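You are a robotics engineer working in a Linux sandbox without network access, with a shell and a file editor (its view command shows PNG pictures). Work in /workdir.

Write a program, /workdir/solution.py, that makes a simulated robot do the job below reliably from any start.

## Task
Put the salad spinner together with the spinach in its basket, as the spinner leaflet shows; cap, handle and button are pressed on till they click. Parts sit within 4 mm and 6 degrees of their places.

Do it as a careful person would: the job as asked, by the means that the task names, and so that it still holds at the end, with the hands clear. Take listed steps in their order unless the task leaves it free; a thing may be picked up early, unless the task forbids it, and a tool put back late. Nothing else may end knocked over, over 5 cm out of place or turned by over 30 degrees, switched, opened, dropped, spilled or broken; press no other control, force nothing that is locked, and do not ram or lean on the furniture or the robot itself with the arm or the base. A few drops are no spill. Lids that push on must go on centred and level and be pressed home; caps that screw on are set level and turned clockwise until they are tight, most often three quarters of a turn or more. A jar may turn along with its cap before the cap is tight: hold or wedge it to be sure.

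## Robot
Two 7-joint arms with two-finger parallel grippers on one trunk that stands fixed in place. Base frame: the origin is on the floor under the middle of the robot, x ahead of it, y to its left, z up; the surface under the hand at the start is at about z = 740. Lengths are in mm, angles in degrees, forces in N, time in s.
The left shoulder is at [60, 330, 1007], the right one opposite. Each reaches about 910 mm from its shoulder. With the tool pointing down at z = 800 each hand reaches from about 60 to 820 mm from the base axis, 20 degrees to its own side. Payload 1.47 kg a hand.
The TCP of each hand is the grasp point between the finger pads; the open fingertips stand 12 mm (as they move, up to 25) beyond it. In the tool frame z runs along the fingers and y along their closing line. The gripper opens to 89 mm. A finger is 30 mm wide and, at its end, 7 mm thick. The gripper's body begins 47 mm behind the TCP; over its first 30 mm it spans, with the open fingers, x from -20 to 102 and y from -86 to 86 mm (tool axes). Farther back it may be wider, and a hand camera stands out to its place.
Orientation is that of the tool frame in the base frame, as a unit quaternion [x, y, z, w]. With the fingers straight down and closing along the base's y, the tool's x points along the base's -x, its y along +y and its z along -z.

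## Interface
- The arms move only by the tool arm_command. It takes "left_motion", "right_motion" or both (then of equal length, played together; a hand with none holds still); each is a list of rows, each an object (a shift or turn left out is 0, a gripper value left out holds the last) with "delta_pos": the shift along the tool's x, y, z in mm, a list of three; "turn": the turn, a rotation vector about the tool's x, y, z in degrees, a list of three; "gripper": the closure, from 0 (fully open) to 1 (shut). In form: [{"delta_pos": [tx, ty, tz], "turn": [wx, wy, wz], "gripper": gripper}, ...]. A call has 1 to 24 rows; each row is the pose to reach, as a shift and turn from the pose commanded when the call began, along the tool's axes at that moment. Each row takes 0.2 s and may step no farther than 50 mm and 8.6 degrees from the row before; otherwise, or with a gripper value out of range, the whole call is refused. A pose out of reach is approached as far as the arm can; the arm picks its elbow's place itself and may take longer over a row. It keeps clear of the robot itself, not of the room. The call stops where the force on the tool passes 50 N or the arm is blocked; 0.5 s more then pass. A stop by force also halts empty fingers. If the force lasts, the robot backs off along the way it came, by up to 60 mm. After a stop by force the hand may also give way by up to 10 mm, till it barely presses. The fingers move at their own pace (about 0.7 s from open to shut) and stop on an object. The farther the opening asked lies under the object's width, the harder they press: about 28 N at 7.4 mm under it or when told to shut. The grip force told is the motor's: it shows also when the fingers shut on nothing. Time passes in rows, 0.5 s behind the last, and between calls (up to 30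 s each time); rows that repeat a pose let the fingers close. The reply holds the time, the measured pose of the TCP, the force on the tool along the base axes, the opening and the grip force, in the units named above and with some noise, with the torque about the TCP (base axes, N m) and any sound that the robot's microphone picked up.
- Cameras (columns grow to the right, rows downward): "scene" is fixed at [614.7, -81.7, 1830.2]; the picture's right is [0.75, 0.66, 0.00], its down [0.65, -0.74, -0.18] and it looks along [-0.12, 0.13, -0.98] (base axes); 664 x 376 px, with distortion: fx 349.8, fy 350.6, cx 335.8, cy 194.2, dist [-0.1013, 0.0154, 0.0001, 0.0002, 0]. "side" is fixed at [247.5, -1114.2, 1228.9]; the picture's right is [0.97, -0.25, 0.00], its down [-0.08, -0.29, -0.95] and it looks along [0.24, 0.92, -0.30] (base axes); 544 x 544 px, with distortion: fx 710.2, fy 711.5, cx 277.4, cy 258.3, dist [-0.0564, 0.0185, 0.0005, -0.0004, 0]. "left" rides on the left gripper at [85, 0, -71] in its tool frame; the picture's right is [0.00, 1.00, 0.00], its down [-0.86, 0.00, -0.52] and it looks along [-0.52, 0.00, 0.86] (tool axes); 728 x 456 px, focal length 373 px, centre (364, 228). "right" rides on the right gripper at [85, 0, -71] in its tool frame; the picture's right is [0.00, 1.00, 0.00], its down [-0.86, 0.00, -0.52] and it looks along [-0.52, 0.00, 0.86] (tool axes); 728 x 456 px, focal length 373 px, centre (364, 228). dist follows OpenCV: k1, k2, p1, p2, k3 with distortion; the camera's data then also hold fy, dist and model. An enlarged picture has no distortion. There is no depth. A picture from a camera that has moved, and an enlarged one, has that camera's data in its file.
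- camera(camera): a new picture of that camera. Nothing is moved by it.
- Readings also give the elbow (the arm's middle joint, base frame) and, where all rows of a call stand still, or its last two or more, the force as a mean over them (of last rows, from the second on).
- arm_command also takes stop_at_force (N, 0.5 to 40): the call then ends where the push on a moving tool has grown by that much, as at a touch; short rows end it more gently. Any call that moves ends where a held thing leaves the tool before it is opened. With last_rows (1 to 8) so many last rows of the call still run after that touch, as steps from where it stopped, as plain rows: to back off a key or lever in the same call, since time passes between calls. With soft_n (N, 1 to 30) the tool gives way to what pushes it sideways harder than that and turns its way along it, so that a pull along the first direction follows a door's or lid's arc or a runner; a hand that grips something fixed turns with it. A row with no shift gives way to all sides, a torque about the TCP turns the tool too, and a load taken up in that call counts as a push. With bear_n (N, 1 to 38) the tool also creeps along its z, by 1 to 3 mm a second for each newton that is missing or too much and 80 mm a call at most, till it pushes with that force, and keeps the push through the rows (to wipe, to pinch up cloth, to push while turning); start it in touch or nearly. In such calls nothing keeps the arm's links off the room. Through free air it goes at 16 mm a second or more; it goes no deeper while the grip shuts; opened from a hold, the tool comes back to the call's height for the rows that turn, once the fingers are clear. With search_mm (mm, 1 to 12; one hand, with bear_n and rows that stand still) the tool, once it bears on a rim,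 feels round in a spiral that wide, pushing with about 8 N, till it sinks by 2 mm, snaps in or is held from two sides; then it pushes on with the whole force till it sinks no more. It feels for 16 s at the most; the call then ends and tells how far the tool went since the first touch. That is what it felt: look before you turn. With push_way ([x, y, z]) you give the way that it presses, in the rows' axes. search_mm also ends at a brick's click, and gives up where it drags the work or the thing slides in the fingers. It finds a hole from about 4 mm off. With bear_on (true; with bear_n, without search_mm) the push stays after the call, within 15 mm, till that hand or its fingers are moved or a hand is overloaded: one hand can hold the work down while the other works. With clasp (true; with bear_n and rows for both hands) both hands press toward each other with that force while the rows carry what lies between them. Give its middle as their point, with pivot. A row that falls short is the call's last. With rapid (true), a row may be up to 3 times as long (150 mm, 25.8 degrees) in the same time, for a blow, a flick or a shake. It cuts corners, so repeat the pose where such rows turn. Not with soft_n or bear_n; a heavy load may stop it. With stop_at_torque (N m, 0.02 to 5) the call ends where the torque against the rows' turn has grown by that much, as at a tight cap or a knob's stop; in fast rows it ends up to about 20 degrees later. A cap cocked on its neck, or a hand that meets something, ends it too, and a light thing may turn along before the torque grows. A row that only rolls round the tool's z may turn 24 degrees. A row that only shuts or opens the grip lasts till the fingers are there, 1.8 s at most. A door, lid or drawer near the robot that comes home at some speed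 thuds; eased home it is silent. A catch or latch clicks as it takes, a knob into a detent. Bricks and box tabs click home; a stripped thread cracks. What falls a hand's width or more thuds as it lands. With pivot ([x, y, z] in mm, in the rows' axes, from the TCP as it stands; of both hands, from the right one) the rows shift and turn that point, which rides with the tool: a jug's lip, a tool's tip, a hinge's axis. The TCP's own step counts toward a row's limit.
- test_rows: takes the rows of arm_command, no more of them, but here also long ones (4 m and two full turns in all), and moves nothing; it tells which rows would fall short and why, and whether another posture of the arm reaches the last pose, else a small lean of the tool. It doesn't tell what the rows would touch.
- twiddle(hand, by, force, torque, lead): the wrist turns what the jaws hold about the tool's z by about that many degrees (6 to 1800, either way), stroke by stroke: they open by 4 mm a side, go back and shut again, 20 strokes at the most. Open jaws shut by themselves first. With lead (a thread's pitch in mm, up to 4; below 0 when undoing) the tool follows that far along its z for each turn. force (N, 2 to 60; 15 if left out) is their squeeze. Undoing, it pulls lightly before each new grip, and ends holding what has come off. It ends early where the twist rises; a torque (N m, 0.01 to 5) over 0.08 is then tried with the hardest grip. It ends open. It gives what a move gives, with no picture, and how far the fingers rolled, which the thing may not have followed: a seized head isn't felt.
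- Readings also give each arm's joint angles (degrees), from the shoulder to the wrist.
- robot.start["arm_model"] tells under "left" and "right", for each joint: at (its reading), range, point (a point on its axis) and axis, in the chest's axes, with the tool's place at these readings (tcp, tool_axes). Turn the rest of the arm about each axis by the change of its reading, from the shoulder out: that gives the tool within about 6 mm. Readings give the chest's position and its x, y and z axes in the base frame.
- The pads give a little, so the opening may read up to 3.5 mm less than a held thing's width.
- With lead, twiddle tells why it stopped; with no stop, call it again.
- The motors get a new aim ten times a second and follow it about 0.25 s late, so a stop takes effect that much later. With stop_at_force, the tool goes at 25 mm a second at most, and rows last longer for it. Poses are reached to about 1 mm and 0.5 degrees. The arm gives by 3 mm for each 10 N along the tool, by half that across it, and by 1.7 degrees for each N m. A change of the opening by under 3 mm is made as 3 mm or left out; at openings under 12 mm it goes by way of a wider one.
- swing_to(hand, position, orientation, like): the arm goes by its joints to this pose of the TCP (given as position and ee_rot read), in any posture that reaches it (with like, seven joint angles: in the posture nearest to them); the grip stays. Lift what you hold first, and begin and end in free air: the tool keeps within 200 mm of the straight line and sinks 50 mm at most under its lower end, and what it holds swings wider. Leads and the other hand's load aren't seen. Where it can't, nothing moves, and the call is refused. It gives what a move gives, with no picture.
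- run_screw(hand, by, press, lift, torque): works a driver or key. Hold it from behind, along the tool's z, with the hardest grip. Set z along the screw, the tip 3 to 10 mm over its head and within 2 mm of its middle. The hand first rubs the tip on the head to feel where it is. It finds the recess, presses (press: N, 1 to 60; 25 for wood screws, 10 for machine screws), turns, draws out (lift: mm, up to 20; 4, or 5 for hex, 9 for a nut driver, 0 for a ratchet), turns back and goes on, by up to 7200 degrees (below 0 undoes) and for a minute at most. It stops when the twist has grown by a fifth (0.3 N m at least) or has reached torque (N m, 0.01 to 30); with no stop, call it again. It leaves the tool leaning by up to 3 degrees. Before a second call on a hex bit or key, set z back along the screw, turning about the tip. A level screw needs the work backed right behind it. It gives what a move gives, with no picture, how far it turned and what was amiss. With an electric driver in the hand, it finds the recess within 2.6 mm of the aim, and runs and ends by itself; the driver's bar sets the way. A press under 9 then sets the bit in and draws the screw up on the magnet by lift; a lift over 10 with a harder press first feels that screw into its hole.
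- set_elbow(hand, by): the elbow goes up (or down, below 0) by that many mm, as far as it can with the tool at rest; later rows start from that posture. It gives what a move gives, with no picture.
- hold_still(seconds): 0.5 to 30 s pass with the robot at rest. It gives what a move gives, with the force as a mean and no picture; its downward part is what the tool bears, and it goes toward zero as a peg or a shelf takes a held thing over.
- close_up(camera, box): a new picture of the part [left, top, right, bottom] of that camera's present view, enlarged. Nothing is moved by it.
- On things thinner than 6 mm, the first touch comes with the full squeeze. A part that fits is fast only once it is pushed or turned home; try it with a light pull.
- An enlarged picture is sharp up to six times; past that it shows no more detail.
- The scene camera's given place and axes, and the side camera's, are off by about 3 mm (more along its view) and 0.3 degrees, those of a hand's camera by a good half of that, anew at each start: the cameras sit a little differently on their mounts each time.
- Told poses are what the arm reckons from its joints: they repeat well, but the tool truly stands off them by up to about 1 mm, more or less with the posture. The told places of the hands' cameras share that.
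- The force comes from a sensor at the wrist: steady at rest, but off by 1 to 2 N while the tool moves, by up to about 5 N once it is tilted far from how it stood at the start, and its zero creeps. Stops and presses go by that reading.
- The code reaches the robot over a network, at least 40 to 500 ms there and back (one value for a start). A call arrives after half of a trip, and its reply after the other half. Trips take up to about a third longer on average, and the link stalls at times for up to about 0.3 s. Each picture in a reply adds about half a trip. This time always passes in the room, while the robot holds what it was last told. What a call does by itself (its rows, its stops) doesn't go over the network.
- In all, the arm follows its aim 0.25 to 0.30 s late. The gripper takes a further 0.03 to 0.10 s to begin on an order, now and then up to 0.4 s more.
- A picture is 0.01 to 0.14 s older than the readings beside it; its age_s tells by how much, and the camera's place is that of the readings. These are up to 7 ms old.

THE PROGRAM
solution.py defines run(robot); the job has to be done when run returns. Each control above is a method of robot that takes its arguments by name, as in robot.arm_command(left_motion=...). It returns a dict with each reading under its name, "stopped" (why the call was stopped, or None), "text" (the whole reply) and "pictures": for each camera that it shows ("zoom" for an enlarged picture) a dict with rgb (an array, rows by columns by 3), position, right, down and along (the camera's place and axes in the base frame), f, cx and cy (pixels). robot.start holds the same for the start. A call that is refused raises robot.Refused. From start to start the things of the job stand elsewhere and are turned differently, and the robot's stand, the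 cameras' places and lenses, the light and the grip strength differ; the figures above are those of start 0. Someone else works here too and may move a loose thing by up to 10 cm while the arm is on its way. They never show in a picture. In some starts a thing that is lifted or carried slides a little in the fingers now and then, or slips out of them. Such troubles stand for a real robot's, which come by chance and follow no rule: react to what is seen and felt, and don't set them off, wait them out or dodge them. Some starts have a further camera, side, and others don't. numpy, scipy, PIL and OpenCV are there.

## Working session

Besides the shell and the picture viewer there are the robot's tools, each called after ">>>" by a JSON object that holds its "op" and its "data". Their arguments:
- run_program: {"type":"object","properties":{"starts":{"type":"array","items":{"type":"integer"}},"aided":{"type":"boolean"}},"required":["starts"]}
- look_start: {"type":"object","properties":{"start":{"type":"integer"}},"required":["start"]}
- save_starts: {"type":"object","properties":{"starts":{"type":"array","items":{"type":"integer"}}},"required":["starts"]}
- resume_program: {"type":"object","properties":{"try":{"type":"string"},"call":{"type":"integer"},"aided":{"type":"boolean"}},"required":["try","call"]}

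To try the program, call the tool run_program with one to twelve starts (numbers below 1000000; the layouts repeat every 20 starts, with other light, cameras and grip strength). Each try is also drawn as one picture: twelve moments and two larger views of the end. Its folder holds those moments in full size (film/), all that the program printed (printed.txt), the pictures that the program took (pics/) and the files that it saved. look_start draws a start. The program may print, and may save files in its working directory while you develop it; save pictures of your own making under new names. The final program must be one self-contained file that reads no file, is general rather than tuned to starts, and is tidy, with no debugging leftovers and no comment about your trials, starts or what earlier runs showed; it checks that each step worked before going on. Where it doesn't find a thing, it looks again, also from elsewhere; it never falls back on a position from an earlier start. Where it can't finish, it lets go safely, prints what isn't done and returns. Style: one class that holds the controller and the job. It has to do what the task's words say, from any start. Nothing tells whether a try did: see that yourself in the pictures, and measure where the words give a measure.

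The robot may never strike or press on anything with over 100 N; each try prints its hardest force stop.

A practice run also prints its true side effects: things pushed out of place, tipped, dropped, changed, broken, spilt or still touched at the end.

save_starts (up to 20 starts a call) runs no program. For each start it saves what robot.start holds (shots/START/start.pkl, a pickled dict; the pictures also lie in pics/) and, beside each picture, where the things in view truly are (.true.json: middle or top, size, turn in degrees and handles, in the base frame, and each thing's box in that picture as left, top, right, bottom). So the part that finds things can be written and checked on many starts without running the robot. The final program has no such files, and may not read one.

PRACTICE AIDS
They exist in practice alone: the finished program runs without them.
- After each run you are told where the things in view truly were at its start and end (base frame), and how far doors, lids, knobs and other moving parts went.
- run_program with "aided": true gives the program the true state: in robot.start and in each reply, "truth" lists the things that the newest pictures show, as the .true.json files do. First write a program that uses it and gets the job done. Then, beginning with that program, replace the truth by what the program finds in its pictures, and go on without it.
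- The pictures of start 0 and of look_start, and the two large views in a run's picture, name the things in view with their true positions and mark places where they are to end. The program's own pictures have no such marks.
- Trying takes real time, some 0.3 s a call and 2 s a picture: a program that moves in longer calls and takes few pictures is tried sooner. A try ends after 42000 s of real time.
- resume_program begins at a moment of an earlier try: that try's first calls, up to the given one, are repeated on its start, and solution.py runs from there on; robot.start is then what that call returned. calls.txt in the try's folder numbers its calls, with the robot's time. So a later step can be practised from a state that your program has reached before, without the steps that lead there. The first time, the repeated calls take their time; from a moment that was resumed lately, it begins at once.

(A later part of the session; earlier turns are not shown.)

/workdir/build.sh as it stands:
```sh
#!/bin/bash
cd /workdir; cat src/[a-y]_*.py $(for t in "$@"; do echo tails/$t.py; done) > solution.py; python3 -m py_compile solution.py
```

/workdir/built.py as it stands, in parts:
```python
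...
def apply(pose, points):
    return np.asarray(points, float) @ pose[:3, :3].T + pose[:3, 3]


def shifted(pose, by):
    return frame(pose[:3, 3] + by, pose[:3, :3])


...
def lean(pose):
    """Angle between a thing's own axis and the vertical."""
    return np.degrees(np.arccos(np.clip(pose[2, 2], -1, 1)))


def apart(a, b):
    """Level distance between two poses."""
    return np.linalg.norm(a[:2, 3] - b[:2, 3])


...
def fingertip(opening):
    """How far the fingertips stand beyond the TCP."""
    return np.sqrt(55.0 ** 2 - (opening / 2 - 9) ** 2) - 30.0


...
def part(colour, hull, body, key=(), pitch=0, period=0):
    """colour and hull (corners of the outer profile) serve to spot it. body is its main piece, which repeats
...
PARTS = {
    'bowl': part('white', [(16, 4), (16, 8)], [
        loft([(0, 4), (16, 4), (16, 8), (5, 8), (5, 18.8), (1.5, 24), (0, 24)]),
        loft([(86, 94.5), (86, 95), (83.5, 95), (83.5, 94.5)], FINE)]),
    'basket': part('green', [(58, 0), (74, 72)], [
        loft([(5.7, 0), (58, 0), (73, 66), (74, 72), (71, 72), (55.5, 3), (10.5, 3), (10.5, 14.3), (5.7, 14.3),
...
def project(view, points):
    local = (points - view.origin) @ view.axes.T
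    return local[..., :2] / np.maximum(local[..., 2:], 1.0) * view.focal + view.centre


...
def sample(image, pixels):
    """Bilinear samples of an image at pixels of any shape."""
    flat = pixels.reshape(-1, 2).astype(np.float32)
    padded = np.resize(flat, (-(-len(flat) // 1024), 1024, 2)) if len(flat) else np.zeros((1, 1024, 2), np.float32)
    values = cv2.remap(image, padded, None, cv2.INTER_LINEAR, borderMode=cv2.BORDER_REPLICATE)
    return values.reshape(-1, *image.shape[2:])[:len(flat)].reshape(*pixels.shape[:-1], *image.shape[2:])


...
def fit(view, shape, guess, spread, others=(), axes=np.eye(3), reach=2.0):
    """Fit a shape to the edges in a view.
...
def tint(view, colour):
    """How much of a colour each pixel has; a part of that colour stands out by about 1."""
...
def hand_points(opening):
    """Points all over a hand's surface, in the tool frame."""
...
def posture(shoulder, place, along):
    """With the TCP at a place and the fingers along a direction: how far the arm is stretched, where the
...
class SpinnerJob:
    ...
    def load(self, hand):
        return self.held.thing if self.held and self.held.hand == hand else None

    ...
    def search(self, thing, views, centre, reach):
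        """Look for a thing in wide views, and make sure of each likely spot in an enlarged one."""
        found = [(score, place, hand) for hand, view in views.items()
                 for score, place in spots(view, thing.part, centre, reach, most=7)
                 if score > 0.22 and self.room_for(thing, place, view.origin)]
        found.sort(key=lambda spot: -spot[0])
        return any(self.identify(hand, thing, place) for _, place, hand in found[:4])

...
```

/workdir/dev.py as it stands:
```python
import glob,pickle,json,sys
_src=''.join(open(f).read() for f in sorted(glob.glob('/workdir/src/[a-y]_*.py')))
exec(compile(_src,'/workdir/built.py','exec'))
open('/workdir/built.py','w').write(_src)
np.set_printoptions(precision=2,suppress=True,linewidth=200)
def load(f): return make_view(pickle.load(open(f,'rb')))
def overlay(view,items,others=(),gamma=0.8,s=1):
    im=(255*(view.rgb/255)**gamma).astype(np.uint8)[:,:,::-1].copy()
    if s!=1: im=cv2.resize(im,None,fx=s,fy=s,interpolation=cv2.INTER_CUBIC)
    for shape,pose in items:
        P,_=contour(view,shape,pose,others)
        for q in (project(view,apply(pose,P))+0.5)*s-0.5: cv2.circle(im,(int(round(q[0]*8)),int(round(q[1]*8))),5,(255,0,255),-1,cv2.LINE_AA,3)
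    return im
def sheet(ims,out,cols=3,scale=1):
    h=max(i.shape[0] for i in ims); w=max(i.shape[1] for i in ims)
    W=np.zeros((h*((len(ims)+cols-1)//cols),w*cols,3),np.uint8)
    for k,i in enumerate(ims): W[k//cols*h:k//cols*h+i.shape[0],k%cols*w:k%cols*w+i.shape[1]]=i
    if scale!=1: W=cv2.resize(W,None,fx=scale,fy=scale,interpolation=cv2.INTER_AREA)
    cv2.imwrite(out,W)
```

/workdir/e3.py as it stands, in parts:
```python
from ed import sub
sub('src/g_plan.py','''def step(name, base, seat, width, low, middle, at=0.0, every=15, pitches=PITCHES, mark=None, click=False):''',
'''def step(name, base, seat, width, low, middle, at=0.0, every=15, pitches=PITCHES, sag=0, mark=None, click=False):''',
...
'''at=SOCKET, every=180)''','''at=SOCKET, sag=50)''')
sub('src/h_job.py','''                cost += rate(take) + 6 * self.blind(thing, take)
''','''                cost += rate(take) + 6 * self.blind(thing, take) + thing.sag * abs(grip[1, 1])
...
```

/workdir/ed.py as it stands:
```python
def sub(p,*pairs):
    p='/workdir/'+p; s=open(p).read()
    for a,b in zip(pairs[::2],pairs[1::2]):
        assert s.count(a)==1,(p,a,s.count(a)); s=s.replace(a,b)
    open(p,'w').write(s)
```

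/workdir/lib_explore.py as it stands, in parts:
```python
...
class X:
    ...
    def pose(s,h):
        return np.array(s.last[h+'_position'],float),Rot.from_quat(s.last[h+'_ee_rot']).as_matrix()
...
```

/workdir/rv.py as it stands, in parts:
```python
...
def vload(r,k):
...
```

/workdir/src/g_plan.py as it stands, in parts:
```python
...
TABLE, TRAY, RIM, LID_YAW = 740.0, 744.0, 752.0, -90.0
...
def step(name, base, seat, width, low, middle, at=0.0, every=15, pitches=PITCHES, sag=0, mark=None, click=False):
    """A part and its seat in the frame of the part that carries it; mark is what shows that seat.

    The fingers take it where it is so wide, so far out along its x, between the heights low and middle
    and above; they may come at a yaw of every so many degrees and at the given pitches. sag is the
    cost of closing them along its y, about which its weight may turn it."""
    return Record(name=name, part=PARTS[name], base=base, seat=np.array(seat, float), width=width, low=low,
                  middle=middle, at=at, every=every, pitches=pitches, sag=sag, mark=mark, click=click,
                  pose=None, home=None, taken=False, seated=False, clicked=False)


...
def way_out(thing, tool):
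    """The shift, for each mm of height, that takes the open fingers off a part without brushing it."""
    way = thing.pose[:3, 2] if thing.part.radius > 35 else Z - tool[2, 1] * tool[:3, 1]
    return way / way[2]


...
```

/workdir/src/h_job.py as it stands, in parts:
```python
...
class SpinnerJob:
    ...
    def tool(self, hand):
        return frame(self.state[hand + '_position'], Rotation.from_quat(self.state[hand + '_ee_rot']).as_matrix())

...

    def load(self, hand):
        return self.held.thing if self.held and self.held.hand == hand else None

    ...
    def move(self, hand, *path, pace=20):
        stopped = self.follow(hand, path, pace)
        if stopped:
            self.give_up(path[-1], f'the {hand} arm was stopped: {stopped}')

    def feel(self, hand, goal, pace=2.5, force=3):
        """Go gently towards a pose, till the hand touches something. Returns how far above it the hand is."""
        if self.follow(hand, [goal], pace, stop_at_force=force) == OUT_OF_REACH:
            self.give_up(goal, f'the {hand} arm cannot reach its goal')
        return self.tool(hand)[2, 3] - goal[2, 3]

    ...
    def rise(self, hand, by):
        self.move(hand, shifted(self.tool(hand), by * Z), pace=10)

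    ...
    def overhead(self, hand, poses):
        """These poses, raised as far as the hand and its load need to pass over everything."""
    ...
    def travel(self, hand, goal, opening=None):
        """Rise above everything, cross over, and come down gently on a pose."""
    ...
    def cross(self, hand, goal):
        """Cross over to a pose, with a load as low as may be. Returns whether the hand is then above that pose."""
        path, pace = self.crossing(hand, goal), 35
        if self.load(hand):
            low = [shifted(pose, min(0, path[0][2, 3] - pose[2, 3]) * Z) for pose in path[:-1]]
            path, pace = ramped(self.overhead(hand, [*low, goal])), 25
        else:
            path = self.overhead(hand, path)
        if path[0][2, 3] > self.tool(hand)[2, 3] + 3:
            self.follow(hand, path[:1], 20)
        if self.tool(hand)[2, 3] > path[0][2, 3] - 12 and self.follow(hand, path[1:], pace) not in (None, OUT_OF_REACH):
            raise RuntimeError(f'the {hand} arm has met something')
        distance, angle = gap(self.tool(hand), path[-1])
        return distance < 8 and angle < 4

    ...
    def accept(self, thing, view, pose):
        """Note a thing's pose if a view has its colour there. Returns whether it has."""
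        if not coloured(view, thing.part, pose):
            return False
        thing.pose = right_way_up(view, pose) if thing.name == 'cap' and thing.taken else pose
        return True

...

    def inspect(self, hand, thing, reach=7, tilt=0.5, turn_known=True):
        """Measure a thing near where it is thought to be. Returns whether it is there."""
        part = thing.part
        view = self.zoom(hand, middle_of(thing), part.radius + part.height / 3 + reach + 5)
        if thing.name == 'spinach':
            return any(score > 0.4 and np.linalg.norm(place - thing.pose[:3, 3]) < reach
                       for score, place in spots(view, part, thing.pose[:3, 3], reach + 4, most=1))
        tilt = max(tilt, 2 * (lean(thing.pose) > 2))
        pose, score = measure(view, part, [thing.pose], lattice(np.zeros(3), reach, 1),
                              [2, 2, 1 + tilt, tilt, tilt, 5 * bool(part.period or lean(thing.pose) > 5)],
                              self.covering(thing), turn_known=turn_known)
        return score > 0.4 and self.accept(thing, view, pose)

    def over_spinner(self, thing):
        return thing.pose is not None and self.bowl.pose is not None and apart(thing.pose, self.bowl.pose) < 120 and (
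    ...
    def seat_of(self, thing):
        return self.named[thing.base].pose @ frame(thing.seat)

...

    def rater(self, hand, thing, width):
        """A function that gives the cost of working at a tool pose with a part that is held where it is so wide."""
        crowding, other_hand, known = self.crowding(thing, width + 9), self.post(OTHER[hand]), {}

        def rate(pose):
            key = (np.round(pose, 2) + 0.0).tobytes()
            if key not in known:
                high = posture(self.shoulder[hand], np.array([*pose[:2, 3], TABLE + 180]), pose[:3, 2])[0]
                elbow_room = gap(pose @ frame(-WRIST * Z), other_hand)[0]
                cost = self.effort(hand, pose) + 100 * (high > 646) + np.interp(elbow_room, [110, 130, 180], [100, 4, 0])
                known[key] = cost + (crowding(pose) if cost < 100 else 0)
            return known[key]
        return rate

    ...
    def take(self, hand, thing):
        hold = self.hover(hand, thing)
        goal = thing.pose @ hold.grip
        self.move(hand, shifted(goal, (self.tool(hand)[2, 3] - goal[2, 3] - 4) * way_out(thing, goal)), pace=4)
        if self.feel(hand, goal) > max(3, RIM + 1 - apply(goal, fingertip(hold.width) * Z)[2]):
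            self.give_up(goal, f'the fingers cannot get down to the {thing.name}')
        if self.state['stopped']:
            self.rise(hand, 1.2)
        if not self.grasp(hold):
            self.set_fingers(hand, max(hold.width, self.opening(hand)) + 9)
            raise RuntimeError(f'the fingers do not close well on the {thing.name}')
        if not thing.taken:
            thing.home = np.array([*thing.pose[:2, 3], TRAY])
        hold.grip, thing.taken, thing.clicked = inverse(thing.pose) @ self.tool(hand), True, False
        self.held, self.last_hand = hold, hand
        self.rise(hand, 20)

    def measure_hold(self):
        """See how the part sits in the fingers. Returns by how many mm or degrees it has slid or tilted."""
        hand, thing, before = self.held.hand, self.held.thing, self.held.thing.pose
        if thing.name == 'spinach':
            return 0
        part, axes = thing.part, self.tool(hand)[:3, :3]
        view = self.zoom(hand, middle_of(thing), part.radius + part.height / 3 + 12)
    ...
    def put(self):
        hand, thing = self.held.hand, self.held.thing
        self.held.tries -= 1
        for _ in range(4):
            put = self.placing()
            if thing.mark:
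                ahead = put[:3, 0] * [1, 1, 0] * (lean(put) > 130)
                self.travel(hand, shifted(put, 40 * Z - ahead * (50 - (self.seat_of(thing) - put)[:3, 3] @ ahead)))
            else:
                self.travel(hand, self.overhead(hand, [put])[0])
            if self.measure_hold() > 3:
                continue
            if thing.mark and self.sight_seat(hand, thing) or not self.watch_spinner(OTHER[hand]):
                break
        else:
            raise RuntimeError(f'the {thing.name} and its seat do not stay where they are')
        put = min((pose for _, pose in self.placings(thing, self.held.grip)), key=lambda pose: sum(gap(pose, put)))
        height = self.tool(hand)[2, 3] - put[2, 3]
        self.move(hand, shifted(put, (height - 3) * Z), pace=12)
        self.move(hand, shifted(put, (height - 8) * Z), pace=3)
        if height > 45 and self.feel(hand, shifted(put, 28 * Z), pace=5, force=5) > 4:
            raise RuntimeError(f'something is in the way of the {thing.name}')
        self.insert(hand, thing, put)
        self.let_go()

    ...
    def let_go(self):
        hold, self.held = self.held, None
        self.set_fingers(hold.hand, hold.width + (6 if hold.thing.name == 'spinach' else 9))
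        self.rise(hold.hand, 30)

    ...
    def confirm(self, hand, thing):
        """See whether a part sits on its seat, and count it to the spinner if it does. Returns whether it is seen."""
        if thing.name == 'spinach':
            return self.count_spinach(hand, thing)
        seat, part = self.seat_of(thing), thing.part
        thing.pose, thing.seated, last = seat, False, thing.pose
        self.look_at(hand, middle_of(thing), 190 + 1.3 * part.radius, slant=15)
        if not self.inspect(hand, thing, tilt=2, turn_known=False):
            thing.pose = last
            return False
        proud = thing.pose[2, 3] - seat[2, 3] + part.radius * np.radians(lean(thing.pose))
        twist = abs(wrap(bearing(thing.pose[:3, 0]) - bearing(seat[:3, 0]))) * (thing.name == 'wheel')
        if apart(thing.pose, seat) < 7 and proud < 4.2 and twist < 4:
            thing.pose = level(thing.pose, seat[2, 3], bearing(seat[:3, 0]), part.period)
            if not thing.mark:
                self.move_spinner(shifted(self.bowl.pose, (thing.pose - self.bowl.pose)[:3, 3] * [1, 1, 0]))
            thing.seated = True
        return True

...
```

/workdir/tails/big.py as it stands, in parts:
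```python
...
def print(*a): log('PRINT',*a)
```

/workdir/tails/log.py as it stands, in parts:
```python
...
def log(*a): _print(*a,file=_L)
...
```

```bash
cd /workdir; cat > t45.py <<'EOF'
from rv import *
import re,collections
S=collections.defaultdict(list)
for f in sorted(glob.glob('runs/02[6-9]*/log.txt')+glob.glob('runs/03*/log.txt')):
    for l in open(f):
        m=re.search(r'MEASURE inspect (confirm|gauge_base|hover|search_rim) (\w+) #(\d+) score (\S+) z (\S+) err \[(.*?)\]',l)
        if m:
            e=np.array(m.group(6).split(),float); ok=np.linalg.norm(e[:2])<4 and abs(e[2])<6
            S[m.group(1),m.group(2),ok].append((float(m.group(4)),e[2],f[5:-8],int(m.group(3))))
for k in sorted(S):
    v=sorted(S[k]); 
    if k[2]: print(k[:2],'true',len(v),'low',[x[0] for x in v[:4]],'dz',np.percentile([x[1] for x in v],[0,100]).round(1))
    else: print(k[:2],'FALSE',len(v),[(x[0],x[2],x[3]) if x[0]>.38 else x[0] for x in v[-3:]])
pickle.dump(S,open('conf.pkl','wb'))
EOF
python3 t45.py
```

```text
('confirm', 'basket') FALSE 6 [0.1, 0.16, 0.19]
('confirm', 'basket') true 29 low [0.69, 0.69, 0.69, 0.7] dz [-1.1  0.6]
('confirm', 'button') FALSE 44 [(0.82, '027_start13', 247), (0.83, '028_start6', 245), (0.84, '027_start13', 241)]
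('confirm', 'button') true 16 low [0.88, 0.88, 0.89, 0.89] dz [-2.3 -0.7]
('confirm', 'cap') FALSE 39 [0.25, 0.26, 0.26]
('confirm', 'cap') true 13 low [0.79, 0.81, 0.83, 0.85] dz [-2.8 -0.6]
('confirm', 'disc') FALSE 9 [0.36, 0.37, (0.48, '036_start206', 45)]
('confirm', 'disc') true 28 low [0.64, 0.65, 0.66, 0.66] dz [-0.3  1.1]
('confirm', 'gear') FALSE 54 [0.14, 0.15, 0.15]
('confirm', 'gear') true 16 low [0.73, 0.74, 0.75, 0.77] dz [-1.3  0.9]
('confirm', 'handle') FALSE 29 [0.16, 0.16, 0.2]
('confirm', 'handle') true 17 low [0.43, 0.52, 0.67, 0.7] dz [-2.1  0.5]
('confirm', 'lid') FALSE 37 [0.29, 0.32, 0.32]
('confirm', 'lid') true 25 low [0.78, 0.78, 0.78, 0.79] dz [-0.7  1.3]
('confirm', 'wheel') FALSE 25 [0.05, 0.07, 0.09]
('confirm', 'wheel') true 23 low [0.63, 0.64, 0.65, 0.65] dz [-2.3 -0.6]
('gauge_base', 'basket') true 36 low [0.63, 0.65, 0.66, 0.66] dz [-1.2  0.4]
('gauge_base', 'bowl') FALSE 1 [0.1]
('gauge_base', 'bowl') true 33 low [0.57, 0.62, 0.62, 0.63] dz [-1.4  0.3]
('gauge_base', 'disc') FALSE 3 [-0.02, 0.02, 0.35]
('gauge_base', 'disc') true 59 low [0.28, 0.3, 0.3, 0.3] dz [-0.8  2. ]
('gauge_base', 'lid') true 93 low [0.74, 0.76, 0.77, 0.77] dz [-0.8  2. ]
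('gauge_base', 'wheel') true 139 low [0.67, 0.68, 0.69, 0.69] dz [-2.   0.3]
('hover', 'basket') true 22 low [0.49, 0.65, 0.66, 0.66] dz [-1.2  1. ]
('hover', 'button') FALSE 4 [0.11, 0.25, 0.27]
('hover', 'button') true 27 low [0.58, 0.62, 0.63, 0.63] dz [-1.7  1.1]
('hover', 'cap') true 49 low [0.41, 0.45, 0.45, 0.46] dz [-2.   4.4]
('hover', 'disc') true 26 low [0.47, 0.61, 0.66, 0.66] dz [-3.   1.8]
('hover', 'gear') FALSE 1 [-0.02]
('hover', 'gear') true 26 low [0.47, 0.59, 0.6, 0.61] dz [-1.   0.5]
('hover', 'handle') FALSE 1 [(0.45, '028_start2', 203)]
('hover', 'handle') true 26 low [0.66, 0.68, 0.72, 0.72] dz [-2.3  1.7]
('hover', 'lid') FALSE 1 [0.06]
('hover', 'lid') true 22 low [0.43, 0.72, 0.73, 0.74] dz [-0.4  4.6]
('hover', 'wheel') true 16 low [0.56, 0.56, 0.57, 0.58] dz [-0.7  0.2]
```

```bash
cd /workdir; grep -A1 "confirm button #245" runs/028_start6/log.txt | cut -c1-150; python3 - <<'EOF'
from rv import *
S=pickle.load(open('conf.pkl','rb'))
print([(x[0],x[2],x[3]) for x in S['confirm','button',False] if x[0]>.4], sorted(S['confirm','handle',True])[:3])
for key in [('confirm','disc',True),('confirm','disc',False),('gauge_base','wheel',True),('hover','wheel',True),('hover','disc',True),('gauge_base','bowl',True)]:
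    out=[]
    for s,_,run,k in S[key][-14:]:
        v=vload(run,k); out.append(np.median(sample(tint(v,'green'),project(v,apply(v.fit[1],PARTS[key[1]].cloud)))))
    print(key,np.round(sorted(out),2))
EOF
n=$(grep -n "cannot reach" runs/036_start214/log.txt | head -1| cut -d: -f1); sed -n "$((n-9)),$((n+14))p" runs/036_start214/log.txt | sed -E 's/\["(left|right) joints allow[^"]*"(, )?\]?//; s/ +/ /g' | grep -v "SPOTS" | cut -c1-185
```

```text
  MEASURE inspect confirm button #245 score 0.83 z 843.3 err [-67.9 316.1 102.3] yaw 0.0 lean 0.2/77 true [568.0, -282.0, 756.0]
NOTDONE False button z 920.5 err [-47.6 212.6 165.5] yaw 0.0 lean 86.2/77 true [568.0, -282.0, 756.0]
[(0.63, '027_start10', 166), (0.64, '027_start10', 167), (0.65, '027_start10', 168), (0.81, '027_start10', 169), (0.66, '027_start10', 170), (0.65, '027_start10', 171), (0.68, '027_start10', 172), (0.7, '027_start12', 167), (0.76, '027_start12', 168), (0.75, '027_start12', 169), (0.75, '027_start12', 170), (0.79, '027_start12', 171), (0.75, '027_start12', 172), (0.75, '027_start12', 173), (0.81, '027_start13', 239), (0.84, '027_start13', 241), (0.81, '027_start13', 243), (0.81, '027_start13', 245), (0.82, '027_start13', 247), (0.81, '027_start13', 249), (0.81, '027_start13', 251), (0.6, '027_start2', 223), (0.57, '027_start2', 224), (0.6, '027_start2', 225), (0.59, '027_start2', 226), (0.62, '027_start2', 227), (0.61, '027_start2', 228), (0.59, '027_start2', 229), (0.72, '027_start6', 170), (0.7, '027_start6', 171), (0.64, '027_start6', 172), (0.73, '027_start6', 173), (0.65, '027_start6', 174), (0.7, '027_start6', 175), (0.73, '027_start6', 176), (0.72, '028_start2', 537), (0.73, '028_start2', 549), (0.81, '028_start6', 213), (0.83, '028_start6', 245), (0.65, '029_start12', 140), (0.73, '029_start12',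 155), (0.61, '029_start13', 272), (0.63, '029_start13', 284), (0.63, '029_start13', 302)] [(0.43, np.float64(0.5), '036_start200', 80), (0.52, np.float64(-0.9), '026_start9', 85), (0.67, np.float64(-1.9), '026_start3', 81)]
('confirm', 'disc', True) [0.   0.   0.01 0.01 0.03 0.03 0.04 0.05 0.13 0.13 0.16 0.17 0.18 0.19]
('confirm', 'disc', False) [0.13 0.18 0.19 0.3  0.38 0.45 0.49 0.57 0.58]
('gauge_base', 'wheel', True) [0.   0.   0.   0.   0.   0.   0.05 0.11 0.11 0.12 0.13 0.15 0.17 0.18]
('hover', 'wheel', True) [0.   0.   0.   0.   0.   0.05 0.05 0.11 0.14 0.15 0.15 0.16 0.17 0.23]
('hover', 'disc', True) [0.   0.   0.   0.   0.   0.01 0.08 0.11 0.11 0.16 0.16 0.16 0.17 0.19]
('gauge_base', 'bowl', True) [0.   0.01 0.02 0.03 0.04 0.05 0.06 0.06 0.07 0.08 0.09 0.11 0.13 0.16]
331 602s r fetch/take/feel 10 [ 574.3 -313.8 784.7] yaw 90 lean 0 F [-0.4 -0.4 -0.4] o 34.8 0.1 J -9 24 11 118 -7 39 97 
332 603s r fetch/take/grasp/set_fingers 1 [ 574.2 -313.9 784.4] yaw 90 lean 0 F [-0.6 -0.2 -0.2] o 25.9 28.2 J -9 24 11 118 -7 38 97 
333 604s r fetch/take/rise 3 [ 574.2 -313.9 804.6] yaw 90 lean 0 F [-0.5 -0.1 -0.7] o 25.9 28.2 J -9 22 11 118 -6 41 96 
334 605s r put/travel 1 [ 574.1 -313.8 808.2] yaw 90 lean 0 F [-0.6 -0.4 -0.8] o 25.9 27.8 J -9 22 11 118 -6 42 96 
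335 610s r put/travel 22 [592.3 120.7 947.2] yaw 87 lean 0 F [-0.2 -0.6 -0.2] o 25.9 28.3 J 38 64 13 21 -11 95 135 ['right hand out of reach, approached as far as the arm can: row 22 (r
336 612s r put/travel 1 [591.4 122.2 947.5] yaw 87 lean 0 F [-0.6 -0.2 -0.6] o 25.9 27.5 J 38 62 10 25 -8 93 136 ['right hand out of reach, approached as far as the arm can: row 1 (row 
337 616s r put/travel/unwind 20 [ 400.7 -260.7 1059.1] yaw -168 lean 0 F [-0.4 0. -0.9] o 25.9 27.5 J 8 -26 2 126 1 79 -1 
338 SWING right [10.9, -25.7, 0.6, 126.2, 0.4, 79.5, -0.4] None
339 621s r put/travel 18 [ 567.2 79.5 1058.8] yaw 103 lean 0 F [-0.2 -0.1 -0.8] o 25.9 27.8 J 37 51 9 25 -8 104 117 ['right hand out of reach, approached as far as the arm can: row 16 (
PRINT Trying again: the right arm cannot reach its goal.
340 622s r put/travel 3 [ 566.7 80.9 1057.9] yaw 104 lean 0 F [-0.1 -0.6 -0.4] o 25.9 27.7 J 37 51 10 26 -8 104 117 ['right hand out of reach, approached as far as the arm can: row 1 (r
341 623s r put/travel 3 [ 566. 82. 1058.1] yaw 104 lean 0 F [-0.3 -0.5 -0.4] o 25.9 27.2 J 37 51 10 25 -8 104 117 ['right hand out of reach, approached as far as the arm can: row 1 (row
342 628s r put/travel/unwind 16 [ 400. -260.1 1060.1] yaw -168 lean 0 F [ 0.1 0. -0.6] o 25.9 28.4 J 20 -26 -6 126 -3 79 3 
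343 SWING right [13.0, -25.8, -1.1, 126.5, -0.5, 79.2, 0.6] None
344 633s r put/travel 18 [ 553.1 95.4 1058.9] yaw 124 lean 0 F [ 0. 0.1 -1. ] o 25.9 27.4 J 38 53 11 22 -9 105 98 ['right hand out of reach, approached as far as the arm can: row 17 (ro
PRINT Trying again: the right arm cannot reach its goal.
345 637s r set_down/travel 17 [ 573.6 -315.8 1058.8] yaw 90 lean 0 F [-0.8 -0.1 -0.6] o 25.9 28.3 J 10 7 -9 93 1 80 91 
346 643s r set_down/travel/feel 24 [ 574.1 -316. 941. ] yaw 90 lean 0 F [-0.1 -0.2 -0.3] o 25.9 27.9 J 10 10 -9 109 2 61 90 
347 648s r set_down/travel/feel 24 [ 573.9 -315.7 823.5] yaw 90 lean 0 F [-0.4 -0.4 -0.3] o 25.9 27.9 J 9 19 -8 118 4 43 90 
348 650s r set_down/travel/feel 5 [ 572.9 -316. 803.5] yaw 90 lean 0 F [-0.3 -0.2 -0.6] o 25.9 27.6 J 9 22 -8 118 4 41 89 
349 653s r set_down/feel 13 [ 573.1 -316. 784.4] yaw 90 lean 0 F [-0.4 -0.2 -0.4] o 25.9 27.5 J 9 24 -7 118 5 38 88 ['TOUCH']
350 654s r set_down/let_go/set_fingers 1 [ 573.1 -316. 784.4] yaw 90 lean 0 F [ 0. -0.2 -0.3] o 34.8 0.2 J 9 24 -7 118 5 38 88 
351 656s r set_down/let_go/rise 4 [ 573.2 -316.2 814.5] yaw 90 lean 0 F [-0.1 0. -0.9] o 34.8 0.1 J 9 20 -8 118 4 42 88 
352 658s r gauge_base/look_at/travel 6 [ 573. -316.2 931.3] yaw 90 lean 0 F [-0.5 -0.3 -0.2] o 35.1 0.0 J 10 10 -9 110 2 60 90 
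```

```bash
cd /workdir; cat > e4.py <<'EOF'
from ed import sub
sub('src/g_plan.py','''pose=None, home=None, taken=False, seated=False, clicked=False)''','''pose=None, home=None, by_rim=False, taken=False, seated=False, clicked=False)''')
sub('src/h_job.py','''            low = [shifted(pose, min(0, path[0][2, 3] - pose[2, 3]) * Z) for pose in path[:-1]]
''','''            low = [shifted(pose, (min(path[0][2, 3], goal[2, 3]) - pose[2, 3]) * Z) for pose in path[:-1]]
''','''    def load(self, hand):''','''    def weight(self, hand):
        return -self.state[hand + '_contact_force'][2]

    def load(self, hand):''',
'''    def inspect(self, hand, thing, reach=7, tilt=0.5, turn_known=True):''','''    def inspect(self, hand, thing, reach=7, tilt=0.5, turn_known=True, enough=0.4):''',
'''        return score > 0.4 and self.accept(thing, view, pose)

    def over_spinner''','''        return score > enough and self.accept(thing, view, pose)

    def over_spinner''',
'''        if not self.inspect(hand, thing, tilt=2, turn_known=False):
''','''        if not self.inspect(hand, thing, tilt=2, turn_known=False, enough=0.56 if part.radius > 35 else 0.4):
''','''        proud = thing.pose[2, 3] - seat[2, 3] + part.radius * np.radians(lean(thing.pose))
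''','''        proud = abs(thing.pose[2, 3] - seat[2, 3]) + part.radius * np.radians(lean(thing.pose))
''',
'''        goal = thing.pose @ hold.grip
        self.move(hand, shifted(goal, (self.tool(hand)[2, 3] - goal[2, 3] - 4) * way_out(thing, goal)), pace=4)
        if self.feel(hand, goal) > max(3, RIM + 1 - apply(goal, fingertip(hold.width) * Z)[2]):
''','''        goal = thing.pose @ hold.grip
        under_rim = max(0, RIM + 0.5 - apply(goal, hand_points(hold.width))[:, 2].min())
        goal = shifted(goal, thing.by_rim * under_rim * Z)
        self.move(hand, shifted(goal, (self.tool(hand)[2, 3] - goal[2, 3] - 4) * way_out(thing, goal)), pace=4)
        unloaded = self.weight(hand)
        if self.feel(hand, goal) > max(3, under_rim + 0.5):
''','''        self.held, self.last_hand = hold, hand
        self.rise(hand, 20)
''','''        self.held, self.last_hand = hold, hand
        self.rise(hand, 8)
        thing.by_rim = under_rim > 0 and self.weight(hand) - unloaded > 1.4
        if thing.by_rim:
            self.feel(hand, goal)
            self.let_go()
            raise RuntimeError(f"the tray's rim is caught with the {thing.name}")
        self.rise(hand, 12)
''','''            if thing.mark:
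                ahead = put[:3, 0] * [1, 1, 0] * (lean(put) > 130)
                self.travel(hand, shifted(put, 40 * Z - ahead * (50 - (self.seat_of(thing) - put)[:3, 3] @ ahead)))
            else:
                self.travel(hand, self.overhead(hand, [put])[0])
''','''            self.travel(hand, self.lookout(thing, put) if thing.mark else self.overhead(hand, [put])[0])
''','''    def rater(self, hand, thing, width):''','''    def lookout(self, thing, put):
        """The pose near that for putting a part from which the hand's camera sees past the part onto its seat."""
        ahead = put[:3, 0] * [1, 1, 0] * (lean(put) > 130)
        return shifted(put, 40 * Z - ahead * (50 - (self.seat_of(thing) - put)[:3, 3] @ ahead))

    def rater(self, hand, thing, width):''',
'''                high = posture(self.shoulder[hand], np.array([*pose[:2, 3], TABLE + 180]), pose[:3, 2])[0]
''','''                on_seat = thing.mark and apart(pose, self.seat_of(thing)) < 45
                above = self.lookout(thing, pose)[:3, 3] if on_seat else np.array([*pose[:2, 3], TABLE + 180])
                high = posture(self.shoulder[hand], above, pose[:3, 2])[0]
''')
EOF
python3 e4.py; (python3 plans.py 0 10 & python3 plans.py 10 20; wait) | sed -E 's/bas.*lid/lid/' | cut -c1-120; python3 - <<'EOF'
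from rv import *
import re
# how far below the seat do true, seated parts measure?
for f in sorted(glob.glob('runs/02[6-9]*/log.txt')+glob.glob('runs/03*/log.txt')):
    L=open(f).read().split('\n')
    for a,b in zip(L,L[1:]):
        m=re.search(r'inspect confirm (\w+) #\d+ score \S+ z (\S+) .* lean (\S+)/',a); n=re.match(r'DONE True (\w+) z (\S+)',b)
        if m and n:
            p=abs(float(m.group(2))-float(n.group(2)))+PARTS[m.group(1)].radius*np.radians(float(m.group(3)))
            if p>2.2: print(f[5:-8],m.group(1),round(float(m.group(2))-float(n.group(2)),1),m.group(3),round(p,1))
EOF
```

```text
18 [609. -67.] lid 0/0+0 gea 0/4+1 whe 0/0+4 cap 0/0+1 han 0/0+1 but 0/0+0 4s
0 [584.  96.] lid 12/0+3 gea 0/0+3 whe 0/0+4 cap 0/0+1 han 0/0+0 but 12/0+1 5s
19 [427.  81.] lid 0/0+0 gea 0/0+1 whe 0/0+4 cap 0/0+1 han 0/0+0 but 0/0+0 5s
1 [579.  27.] lid 0/0+1 gea 0/0+1 whe 0/0+4 cap 0/0+1 han 0/0+0 but 0/0+1 5s
2 [498.  76.] lid 0/0+1 gea 0/0+1 whe 0/0+4 cap 0/0+1 han 0/0+1 but 0/0+0 5s
10 [571. -12.] lid 0/0+1 gea 0/0+1 whe 12/0+0 cap 0/0+1 han 0/0+1 but 0/0+0 5s
3 [620.  25.] lid 0/0+4 gea 0/0+2 whe 0/0+4 cap 0/0+1 han 0/0+1 but 12/0+0 5s
11 [602. -12.] lid 0/0+1 gea 0/0+1 whe 0/0+4 cap 0/1+1 han 0/0+1 but 0/0+0 5s
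4 [642. -23.] lid 0/0+3 gea 0/0+1 whe 0/0+4 cap 0/0+1 han 0/0+0 but 0/0+3 5s
12 [451.  32.] lid 0/0+1 gea 0/0+1 whe 12/0+0 cap 0/1+1 han 0/0+2 but 0/0+0 5s
5 [643.  36.] lid 12/0+3 gea 0/0+5 whe 0/0+4 cap 0/1+2 han 0/0+0 but 12/0+2 4s
13 [632.  31.] lid 12/0+2 gea 0/0+3 whe 0/0+4 cap 0/0+1 han 0/0+0 but 12/0+0 5s
6 [494. -16.] lid 0/0+1 gea 0/0+1 whe 12/0+0 cap 0/1+1 han 0/0+1 but 0/0+0 5s
14 [590.  38.] lid 0/0+2 gea 0/0+1 whe 12/0+0 cap 0/0+1 han 0/0+0 but 0/0+2 4s
7 [407. -25.] lid 0/0+1 gea 0/0+1 whe 12/0+1 cap 0/0+1 han 0/0+3 but 0/0+0 5s
15 [458.  15.] lid 0/0+1 gea 0/0+1 whe 12/0+0 cap 0/0+1 han 0/0+2 but 0/0+0 5s
8 [565. 113.] lid 12/1+2 gea 0/0+3 whe 0/0+4 cap 0/0+1 han 0/0+0 but 12/0+0 5s
16 [461.  37.] lid 0/0+0 gea 0/0+1 whe 0/0+4 cap 0/0+1 han 0/0+2 but 0/0+0 5s
9 [611.  83.] lid 12/0+4 gea 12/0+1 whe 0/0+4 cap 0/0+2 han 0/0+0 but 12/0+2 4s
17 [429.  81.] lid 0/0+0 gea 0/0+1 whe 0/0+4 cap 0/0+1 han 0/0+1 but 0/0+0 5s
026_start3 cap -3.3 0.2 3.3
026_start3 button -2.2 1.1 2.4
027_start10 lid 1.5 0.5 2.3
027_start10 button 2.7 0.4 2.8
027_start11 lid 1.8 0.5 2.6
036_start200 button -2.3 0.6 2.4
036_start206 disc -5.6 0.4 6.1
```

```bash
cd /workdir; python3 - <<'EOF'
from ed import sub
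sub('src/h_job.py','proud = abs(thing.pose[2, 3] - seat[2, 3]) +','proud = thing.pose[2, 3] - seat[2, 3] +')
EOF
./build.sh log
```

```text
(no output)
```

>>> {"op": "run_program", "data": {"starts": [202,206,214], "aided": true}}

```text
start 202: the program ran to its end; ended at 731 s after 403 calls; force stops 0; side effects: none; picture: runs/037_start202/film.png
truly, at the start (base frame, mm): spinner bowl middle [498.0, 76.0, 788.0], turned 101.0 degrees; spinner basket middle [564.0, 298.0, 780.0], turned -90.0 degrees; bunch of fresh spinach middle [680.0, 473.0, 760.0], turned -104.0 degrees; bunch of fresh spinach middle [547.0, 424.0, 764.0], turned 104.0 degrees; bunch of fresh spinach middle [442.0, 260.0, 764.0], turned 158.0 degrees; drive disc middle [430.0, 402.0, 765.0], turned -90.0 degrees; spinner lid middle [551.0, -148.0, 760.0], turned -90.0 degrees; small gear middle [494.0, -296.0, 752.0], turned -99.0 degrees; crank wheel middle [381.0, -141.0, 757.0], turned 79.0 degrees; axle cap middle [542.0, -271.0, 751.0], turned -23.0 degrees; crank handle middle [359.0, -228.0, 755.0], turned 93.0 degrees; brake button middle [417.0, -257.0, 759.0], turned -34.0 degrees; grey tray middle [498.0, -190.0, 745.0], turned -90.0 degrees; grey tray middle [498.0, 350.0, 745.0], turned -90.0 degrees; spinner leaflet middle [782.0, 34.0, 873.0], turned -92.0 degrees
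truly, at the end (base frame, mm): spinner bowl middle [499.0, 75.0, 788.0], turned 101.0 degrees; spinner basket middle [499.0, 75.0, 784.0], turned -91.0 degrees; bunch of fresh spinach middle [472.0, 91.0, 771.0], turned -149.0 degrees; bunch of fresh spinach middle [497.0, 44.0, 771.0], turned 58.0 degrees; bunch of fresh spinach middle [526.0, 91.0, 771.0], turned 142.0 degrees; drive disc middle [499.0, 74.0, 835.0], turned -90.0 degrees; spinner lid middle [498.0, 74.0, 846.0], turned -93.0 degrees; small gear middle [499.0, 74.0, 847.0], turned -89.0 degrees; crank wheel middle [496.0, 31.0, 853.0], turned -93.0 degrees; axle cap middle [496.0, 31.0, 861.0], turned 4.0 degrees; crank handle middle [495.0, 10.0, 871.0], turned 141.0 degrees; brake button middle [500.0, 124.0, 855.0], turned -65.0 degrees; grey tray middle [498.0, 350.0, 745.0], turned -90.0 degrees; grey tray middle [499.0, -184.0, 745.0], turned -88.0 degrees; spinner leaflet middle [782.0, 34.0, 873.0], turned -92.0 degrees
Trying again: the tray's rim is caught with the handle.
Trying again: the right arm was stopped: out of reach.
The salad spinner is together.

start 206: the program ran to its end; ended at 589 s after 364 calls; force stops 0; side effects: none; picture: runs/037_start206/film.png
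truly, at the start (base frame, mm): spinner bowl middle [494.0, -16.0, 788.0], turned -108.0 degrees; spinner basket middle [614.0, 198.0, 780.0], turned -90.0 degrees; bunch of fresh spinach middle [656.0, 345.0, 764.0], turned -90.0 degrees; bunch of fresh spinach middle [588.0, 325.0, 764.0], turned -30.0 degrees; bunch of fresh spinach middle [442.0, 137.0, 764.0], turned -141.0 degrees; drive disc middle [480.0, 302.0, 765.0], turned -90.0 degrees; spinner lid middle [601.0, -248.0, 760.0], turned -90.0 degrees; small gear middle [545.0, -418.0, 752.0], turned 115.0 degrees; crank wheel middle [466.0, -207.0, 757.0], turned -169.0 degrees; axle cap middle [489.0, -330.0, 751.0], turned -12.0 degrees; crank handle middle [434.0, -328.0, 755.0], turned -163.0 degrees; brake button middle [488.0, -378.0, 759.0], turned 105.0 degrees; grey tray middle [548.0, -290.0, 745.0], turned -90.0 degrees; grey tray middle [548.0, 250.0, 745.0], turned -90.0 degrees
truly, at the end (base frame, mm): spinner bowl middle [494.0, -16.0, 788.0], turned -108.0 degrees; spinner basket middle [494.0, -15.0, 784.0], turned -89.0 degrees; bunch of fresh spinach middle [470.0, 3.0, 771.0], turned -135.0 degrees; bunch of fresh spinach middle [494.0, -46.0, 771.0], turned -80.0 degrees; bunch of fresh spinach middle [520.0, 0.0, 771.0], turned -167.0 degrees; drive disc middle [495.0, -16.0, 835.0], turned -89.0 degrees; spinner lid middle [493.0, -17.0, 846.0], turned -91.0 degrees; small gear middle [494.0, -16.0, 847.0], turned 91.0 degrees; crank wheel middle [492.0, -59.0, 853.0], turned -91.0 degrees; axle cap middle [492.0, -59.0, 861.0], turned 16.0 degrees; crank handle middle [491.0, -80.0, 871.0], turned 142.0 degrees; brake button middle [494.0, 33.0, 855.0], turned 104.0 degrees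; grey tray middle [548.0, 250.0, 745.0], turned -90.0 degrees; grey tray middle [548.0, -290.0, 745.0], turned -90.0 degrees; spinner leaflet middle [817.0, 67.0, 873.0], turned -91.0 degrees
The salad spinner is together.

start 214: the program ran to its end; ended at 708 s after 394 calls; force stops 0; side effects: none; picture: runs/037_start214/film.png
truly, at the start (base frame, mm): spinner bowl middle [590.0, 38.0, 788.0], turned -1.0 degrees; spinner basket middle [714.0, 248.0, 780.0], turned -90.0 degrees; bunch of fresh spinach middle [702.0, 414.0, 764.0], turned 86.0 degrees; bunch of fresh spinach middle [830.0, 439.0, 760.0], turned 82.0 degrees; bunch of fresh spinach middle [560.0, 185.0, 764.0], turned -56.0 degrees; drive disc middle [580.0, 352.0, 765.0], turned -90.0 degrees; spinner lid middle [701.0, -198.0, 760.0], turned -90.0 degrees; small gear middle [729.0, -352.0, 752.0], turned 41.0 degrees; crank wheel middle [548.0, -160.0, 757.0], turned -50.0 degrees; axle cap middle [683.0, -366.0, 751.0], turned -21.0 degrees; crank handle middle [520.0, -326.0, 755.0], turned 127.0 degrees; brake button middle [574.0, -315.0, 759.0], turned 160.0 degrees; grey tray middle [648.0, 300.0, 745.0], turned -90.0 degrees; grey tray middle [648.0, -240.0, 745.0], turned -90.0 degrees
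truly, at the end (base frame, mm): spinner bowl middle [590.0, 38.0, 788.0], turned -1.0 degrees; spinner basket middle [590.0, 38.0, 784.0], turned -92.0 degrees; bunch of fresh spinach middle [617.0, 54.0, 771.0], turned 54.0 degrees; bunch of fresh spinach middle [559.0, 63.0, 771.0], turned 49.0 degrees; bunch of fresh spinach middle [590.0, 7.0, 771.0], turned -73.0 degrees; drive disc middle [590.0, 38.0, 835.0], turned -90.0 degrees; spinner lid middle [589.0, 37.0, 846.0], turned -89.0 degrees; small gear middle [590.0, 38.0, 847.0], turned 1.0 degrees; crank wheel middle [589.0, -6.0, 853.0], turned -90.0 degrees; axle cap middle [590.0, -5.0, 861.0], turned -19.0 degrees; crank handle middle [589.0, -26.0, 871.0], turned 142.0 degrees; brake button middle [588.0, 87.0, 855.0], turned 160.0 degrees; grey tray middle [648.0, -240.0, 745.0], turned -90.0 degrees; grey tray middle [648.0, 300.0, 745.0], turned -90.0 degrees; spinner leaflet middle [943.0, 135.0, 873.0], turned -86.0 degrees
Trying again: the gear is no longer where it was.
The salad spinner is together.
```

```bash
cd /workdir; n=$(grep -n "rim is caught" runs/037_start202/log.txt | head -1| cut -d: -f1); sed -n "$((n-6)),$((n+44))p" runs/037_start202/log.txt | sed -E 's/\["(left|right) joints allow[^"]*"(, )?\]?//; s/ +/ /g; s/hand out of reach, approached as far as the arm can/OOR/' | grep -v "SPOTS\|pose_near" | cut -c1-195
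```

```text
298 530s r fetch/take/feel 13 [ 357.1 -242.7 771.5] yaw 92 lean 1 F [-0.1 -0.2 0.4] o 31.6 0.1 J 55 -6 -40 161 -12 24 114 
299 536s r fetch/take/grasp/set_fingers 1 [ 357.1 -242.8 771.7] yaw 92 lean 1 F [0. 0.2 0.4] o 24.8 28.0 J 55 -6 -40 162 -12 23 114 
300 537s r fetch/take/rise 1 [ 356.7 -243.4 778.3] yaw 92 lean 1 F [-0.2 -0.5 -2.6] o 24.4 28.0 J 54 -8 -40 162 -15 25 116 
301 539s r fetch/take/feel 3 [ 358.4 -242.2 771.9] yaw 92 lean 1 F [-0.9 -0.2 -0.1] o 24.4 27.4 J 55 -6 -40 161 -11 24 112 ['TOUCH']
302 540s r fetch/take/let_go/set_fingers 1 [ 358.5 -242.2 771.9] yaw 92 lean 1 F [-0.3 -0.2 -0.1] o 31.6 0.1 J 55 -6 -40 161 -11 24 112 
303 542s r take/let_go/rise 4 [ 358.3 -242.7 802.1] yaw 92 lean 1 F [-0.2 0.1 0. ] o 31.6 0.1 J 51 -14 -38 160 -17 32 117 
PRINT Trying again: the tray's rim is caught with the handle.
304 544s r gauge_base/look_at/travel 6 [ 358.4 -242.4 912.5] yaw 92 lean 1 F [-0.3 -0.4 0.3] o 31.6 0.0 J 48 -32 -30 152 -19 58 120 
305 547s r gauge_base/look_at/travel 10 [490. 42.9 986.1] yaw 121 lean 21 F [ 0.2 -0.4 -0.6] o 31.6 0.1 J 66 25 -22 84 -11 79 108 
306 548s r fetch/gauge_base/look_at/travel/set_fingers 1 [489.4 43.2 986.9] yaw 120 lean 21 F [-0.1 -0.5 -0.3] o 88.8 0.0 J 66 25 -22 84 -11 79 108 
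 MEASURE inspect gauge_base wheel #80 score 0.78 z 838.1 err [ 0.9 -0.1 -1.4] yaw 0.1 lean 0.1/0 true [496.0, 31.0, 853.0]
308 552s r find/look_at/travel 9 [ 340.2 -195.8 1039.6] yaw 120 lean 31 F [-0.2 -0.1 -0.2] o 88.8 0.0 J 70 -31 -17 135 -36 90 121 
311 556s r take/hover/travel 8 [ 360.8 -243.1 899.6] yaw 90 lean 0 F [-0.3 -0.3 -0.1] o 88.8 0.0 J 61 -35 -43 152 -28 58 129 
312 558s r fetch/take/hover/travel/set_fingers 1 [ 360.8 -243.2 899.6] yaw 90 lean 0 F [-0.4 -0.1 -0.2] o 32.0 0.1 J 61 -35 -43 152 -28 58 129 
313 562s r take/hover/travel/feel 19 [ 360.9 -243.2 806.9] yaw 90 lean 0 F [-0.2 -1. -0.3] o 32.0 0.0 J 66 -18 -54 159 -27 35 126 
 MEASURE inspect hover handle #83 score 0.80 z 752.0 err [-0.1 0.2 -1. ] yaw 0.0 lean 83.5/84 true [360.0, -227.0, 755.0]
315 564s r fetch/take 2 [ 358.6 -242.2 803.2] yaw 90 lean 0 F [-0.5 0.1 -0.3] o 32.0 0.1 J 66 -18 -54 160 -27 34 126 
316 567s r fetch/take/feel 11 [ 360.3 -242.4 778.1] yaw 90 lean 0 F [-0.2 -0.5 -0.1] o 32.0 0.0 J 70 -10 -58 160 -20 26 121 
317 568s r fetch/take/grasp/set_fingers 1 [ 360.5 -242.5 777.7] yaw 90 lean 0 F [-0.2 -0.2 0.1] o 22.8 28.3 J 71 -10 -58 160 -20 26 121 
318 569s r fetch/take/rise 1 [ 360.1 -242.1 785.5] yaw 90 lean 0 F [-0.3 -0.2 0. ] o 22.8 27.9 J 70 -13 -59 160 -24 29 124 
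319 570s r fetch/take/rise 2 [ 359.8 -242.7 798.1] yaw 90 lean 0 F [ 0.1 -0.3 -0.1] o 22.8 28.1 J 68 -16 -56 160 -27 33 126 
320 572s r put/travel 1 [ 360.3 -242.5 801.3] yaw 90 lean 0 F [ 0.1 -0.4 -0.5] o 22.8 28.1 J 67 -17 -55 159 -27 34 126 
321 576s r put/travel 18 [482.4 27. 928.6] yaw 132 lean 84 F [ 0. -0.8 -1.3] o 22.8 28.0 J 93 51 -38 90 -48 86 128 
 MEASURE measure_hold put handle #84 score 0.86 z 891.8 err [ 0.8 -0.1 -1.2] yaw 0.0 lean 0.8/1 true [496.0, 11.0, 911.0]
 MEASURE sight_seat run wheel #85 score 0.67 z 839.0 err [ 1.2 0.5 -0.5] yaw 0.1 lean 0.0/0 true [496.0, 31.0, 853.0]
 SEAT handle #85 True z 839.0 err [ 1.2 0.5 -0.5] yaw 0.1 lean 0.0/0 true [496.0, 31.0, 853.0]
324 578s r put 1 [481.1 27.3 925.8] yaw 132 lean 84 F [ 0.4 -1. -1.4] o 22.8 28.4 J 94 51 -38 90 -48 86 128 
325 579s r put 2 [482. 26. 920.5] yaw 132 lean 85 F [ 0.5 -1. -1.1] o 22.8 27.8 J 93 52 -38 90 -48 86 129 
326 584s r put/insert/feel 19 [481.4 26.5 888.8] yaw 132 lean 85 F [ 0.8 -0.8 -0.6] o 22.8 28.1 J 94 56 -38 90 -46 84 130 ['TOUCH']
327 585s r put/let_go/set_fingers 1 [481.4 26.5 888.8] yaw 132 lean 85 F [ 0.5 -0.7 -1.3] o 32.4 0.0 J 94 56 -38 90 -46 84 130 
328 586s r put/let_go/rise 4 [480.6 26.8 919.1] yaw 132 lean 85 F [ 0.5 -0.8 -1.1] o 32.4 0.2 J 95 52 -40 91 -47 85 129 
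329 587s r confirm/look_at/travel 1 [481.2 26. 935.4] yaw 132 lean 85 F [ 0.5 -1.5 -1.4] o 32.4 0.1 J 95 50 -40 92 -48 85 127 
330 590s r confirm/look_at/travel 11 [496. 19.8 977. ] yaw 90 lean 16 F [-0.2 -0.2 -0.3] o 32.4 0.0 J 68 30 -33 79 3 85 126 
331 592s r confirm/look_at/travel/set_fingers 1 [496.1 19.7 976.9] yaw 90 lean 16 F [-0.1 -0.2 -0.2] o 88.8 0.1 J 68 30 -33 79 3 85 126 
 MEASURE inspect confirm handle #86 score 0.85 z 852.9 err [ 0.5 0. -1.1] yaw 0.0 lean 0.1/0 true [495.0, 11.0, 872.0]
DONE True handle z 853.0 err [ 0.5 0. -1. ] yaw 0.0 lean 0.0/0 true [495.0, 11.0, 872.0]
333 594s r press/travel 3 [495.1 11.5 933.5] yaw 90 lean 0 F [-0.2 -0.2 -0.3] o 88.8 0.1 J 66 20 -32 100 11 63 121 
334 596s r press/travel/set_fingers 1 [495.5 11.3 933.7] yaw 90 lean 0 F [ 0. -0.2 0. ] o 0.0 22.1 J 66 20 -32 100 11 63 121 
335 597s r press 3 [495.7 11.2 924.9] yaw 90 lean 0 F [-0.2 -0.4 -0.1] o 0.0 22.0 J 65 20 -31 101 12 62 120 
336 599s r press/feel 9 [495.6 10.7 913.9] yaw 90 lean 0 F [ 0. -0.2 0.6] o 0.0 22.3 J 65 21 -31 102 12 60 120 ['TOUCH']
337 602s r press/bear 8 [495.8 10.6 913.8] yaw 90 lean 0 F [0.3 0.2 3. ] o 0.0 22.1 J 65 21 -31 102 12 60 120 bear_n=4 
338 604s r press/bear 8 [496.1 10.8 913.5] yaw 90 lean 0 F [-1. -0.9 7.7] o 0.0 22.4 J 65 21 -31 102 12 60 120 bear_n=8 
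339 606s r press/bear 8 [495.8 10.8 913.3] yaw 90 lean 0 F [-0.6 -1.1 14.3] o 0.0 21.9 J 65 21 -31 102 12 60 119 bear_n=14 
340 609s r press/bear 8 [495.7 10.5 913.2] yaw 90 lean 1 F [-0.6 -0.5 19.3] o 0.0 22.1 J 65 21 -31 102 12 60 119 bear_n=20 
341 611s r press/bear 8 [495.6 9.8 912.2] yaw 90 lean 1 F [-0.3 -0.3 25.6] o 0.0 21.5 J 65 21 -31 103 12 59 119 bear_n=26 ['heard: snap']
```

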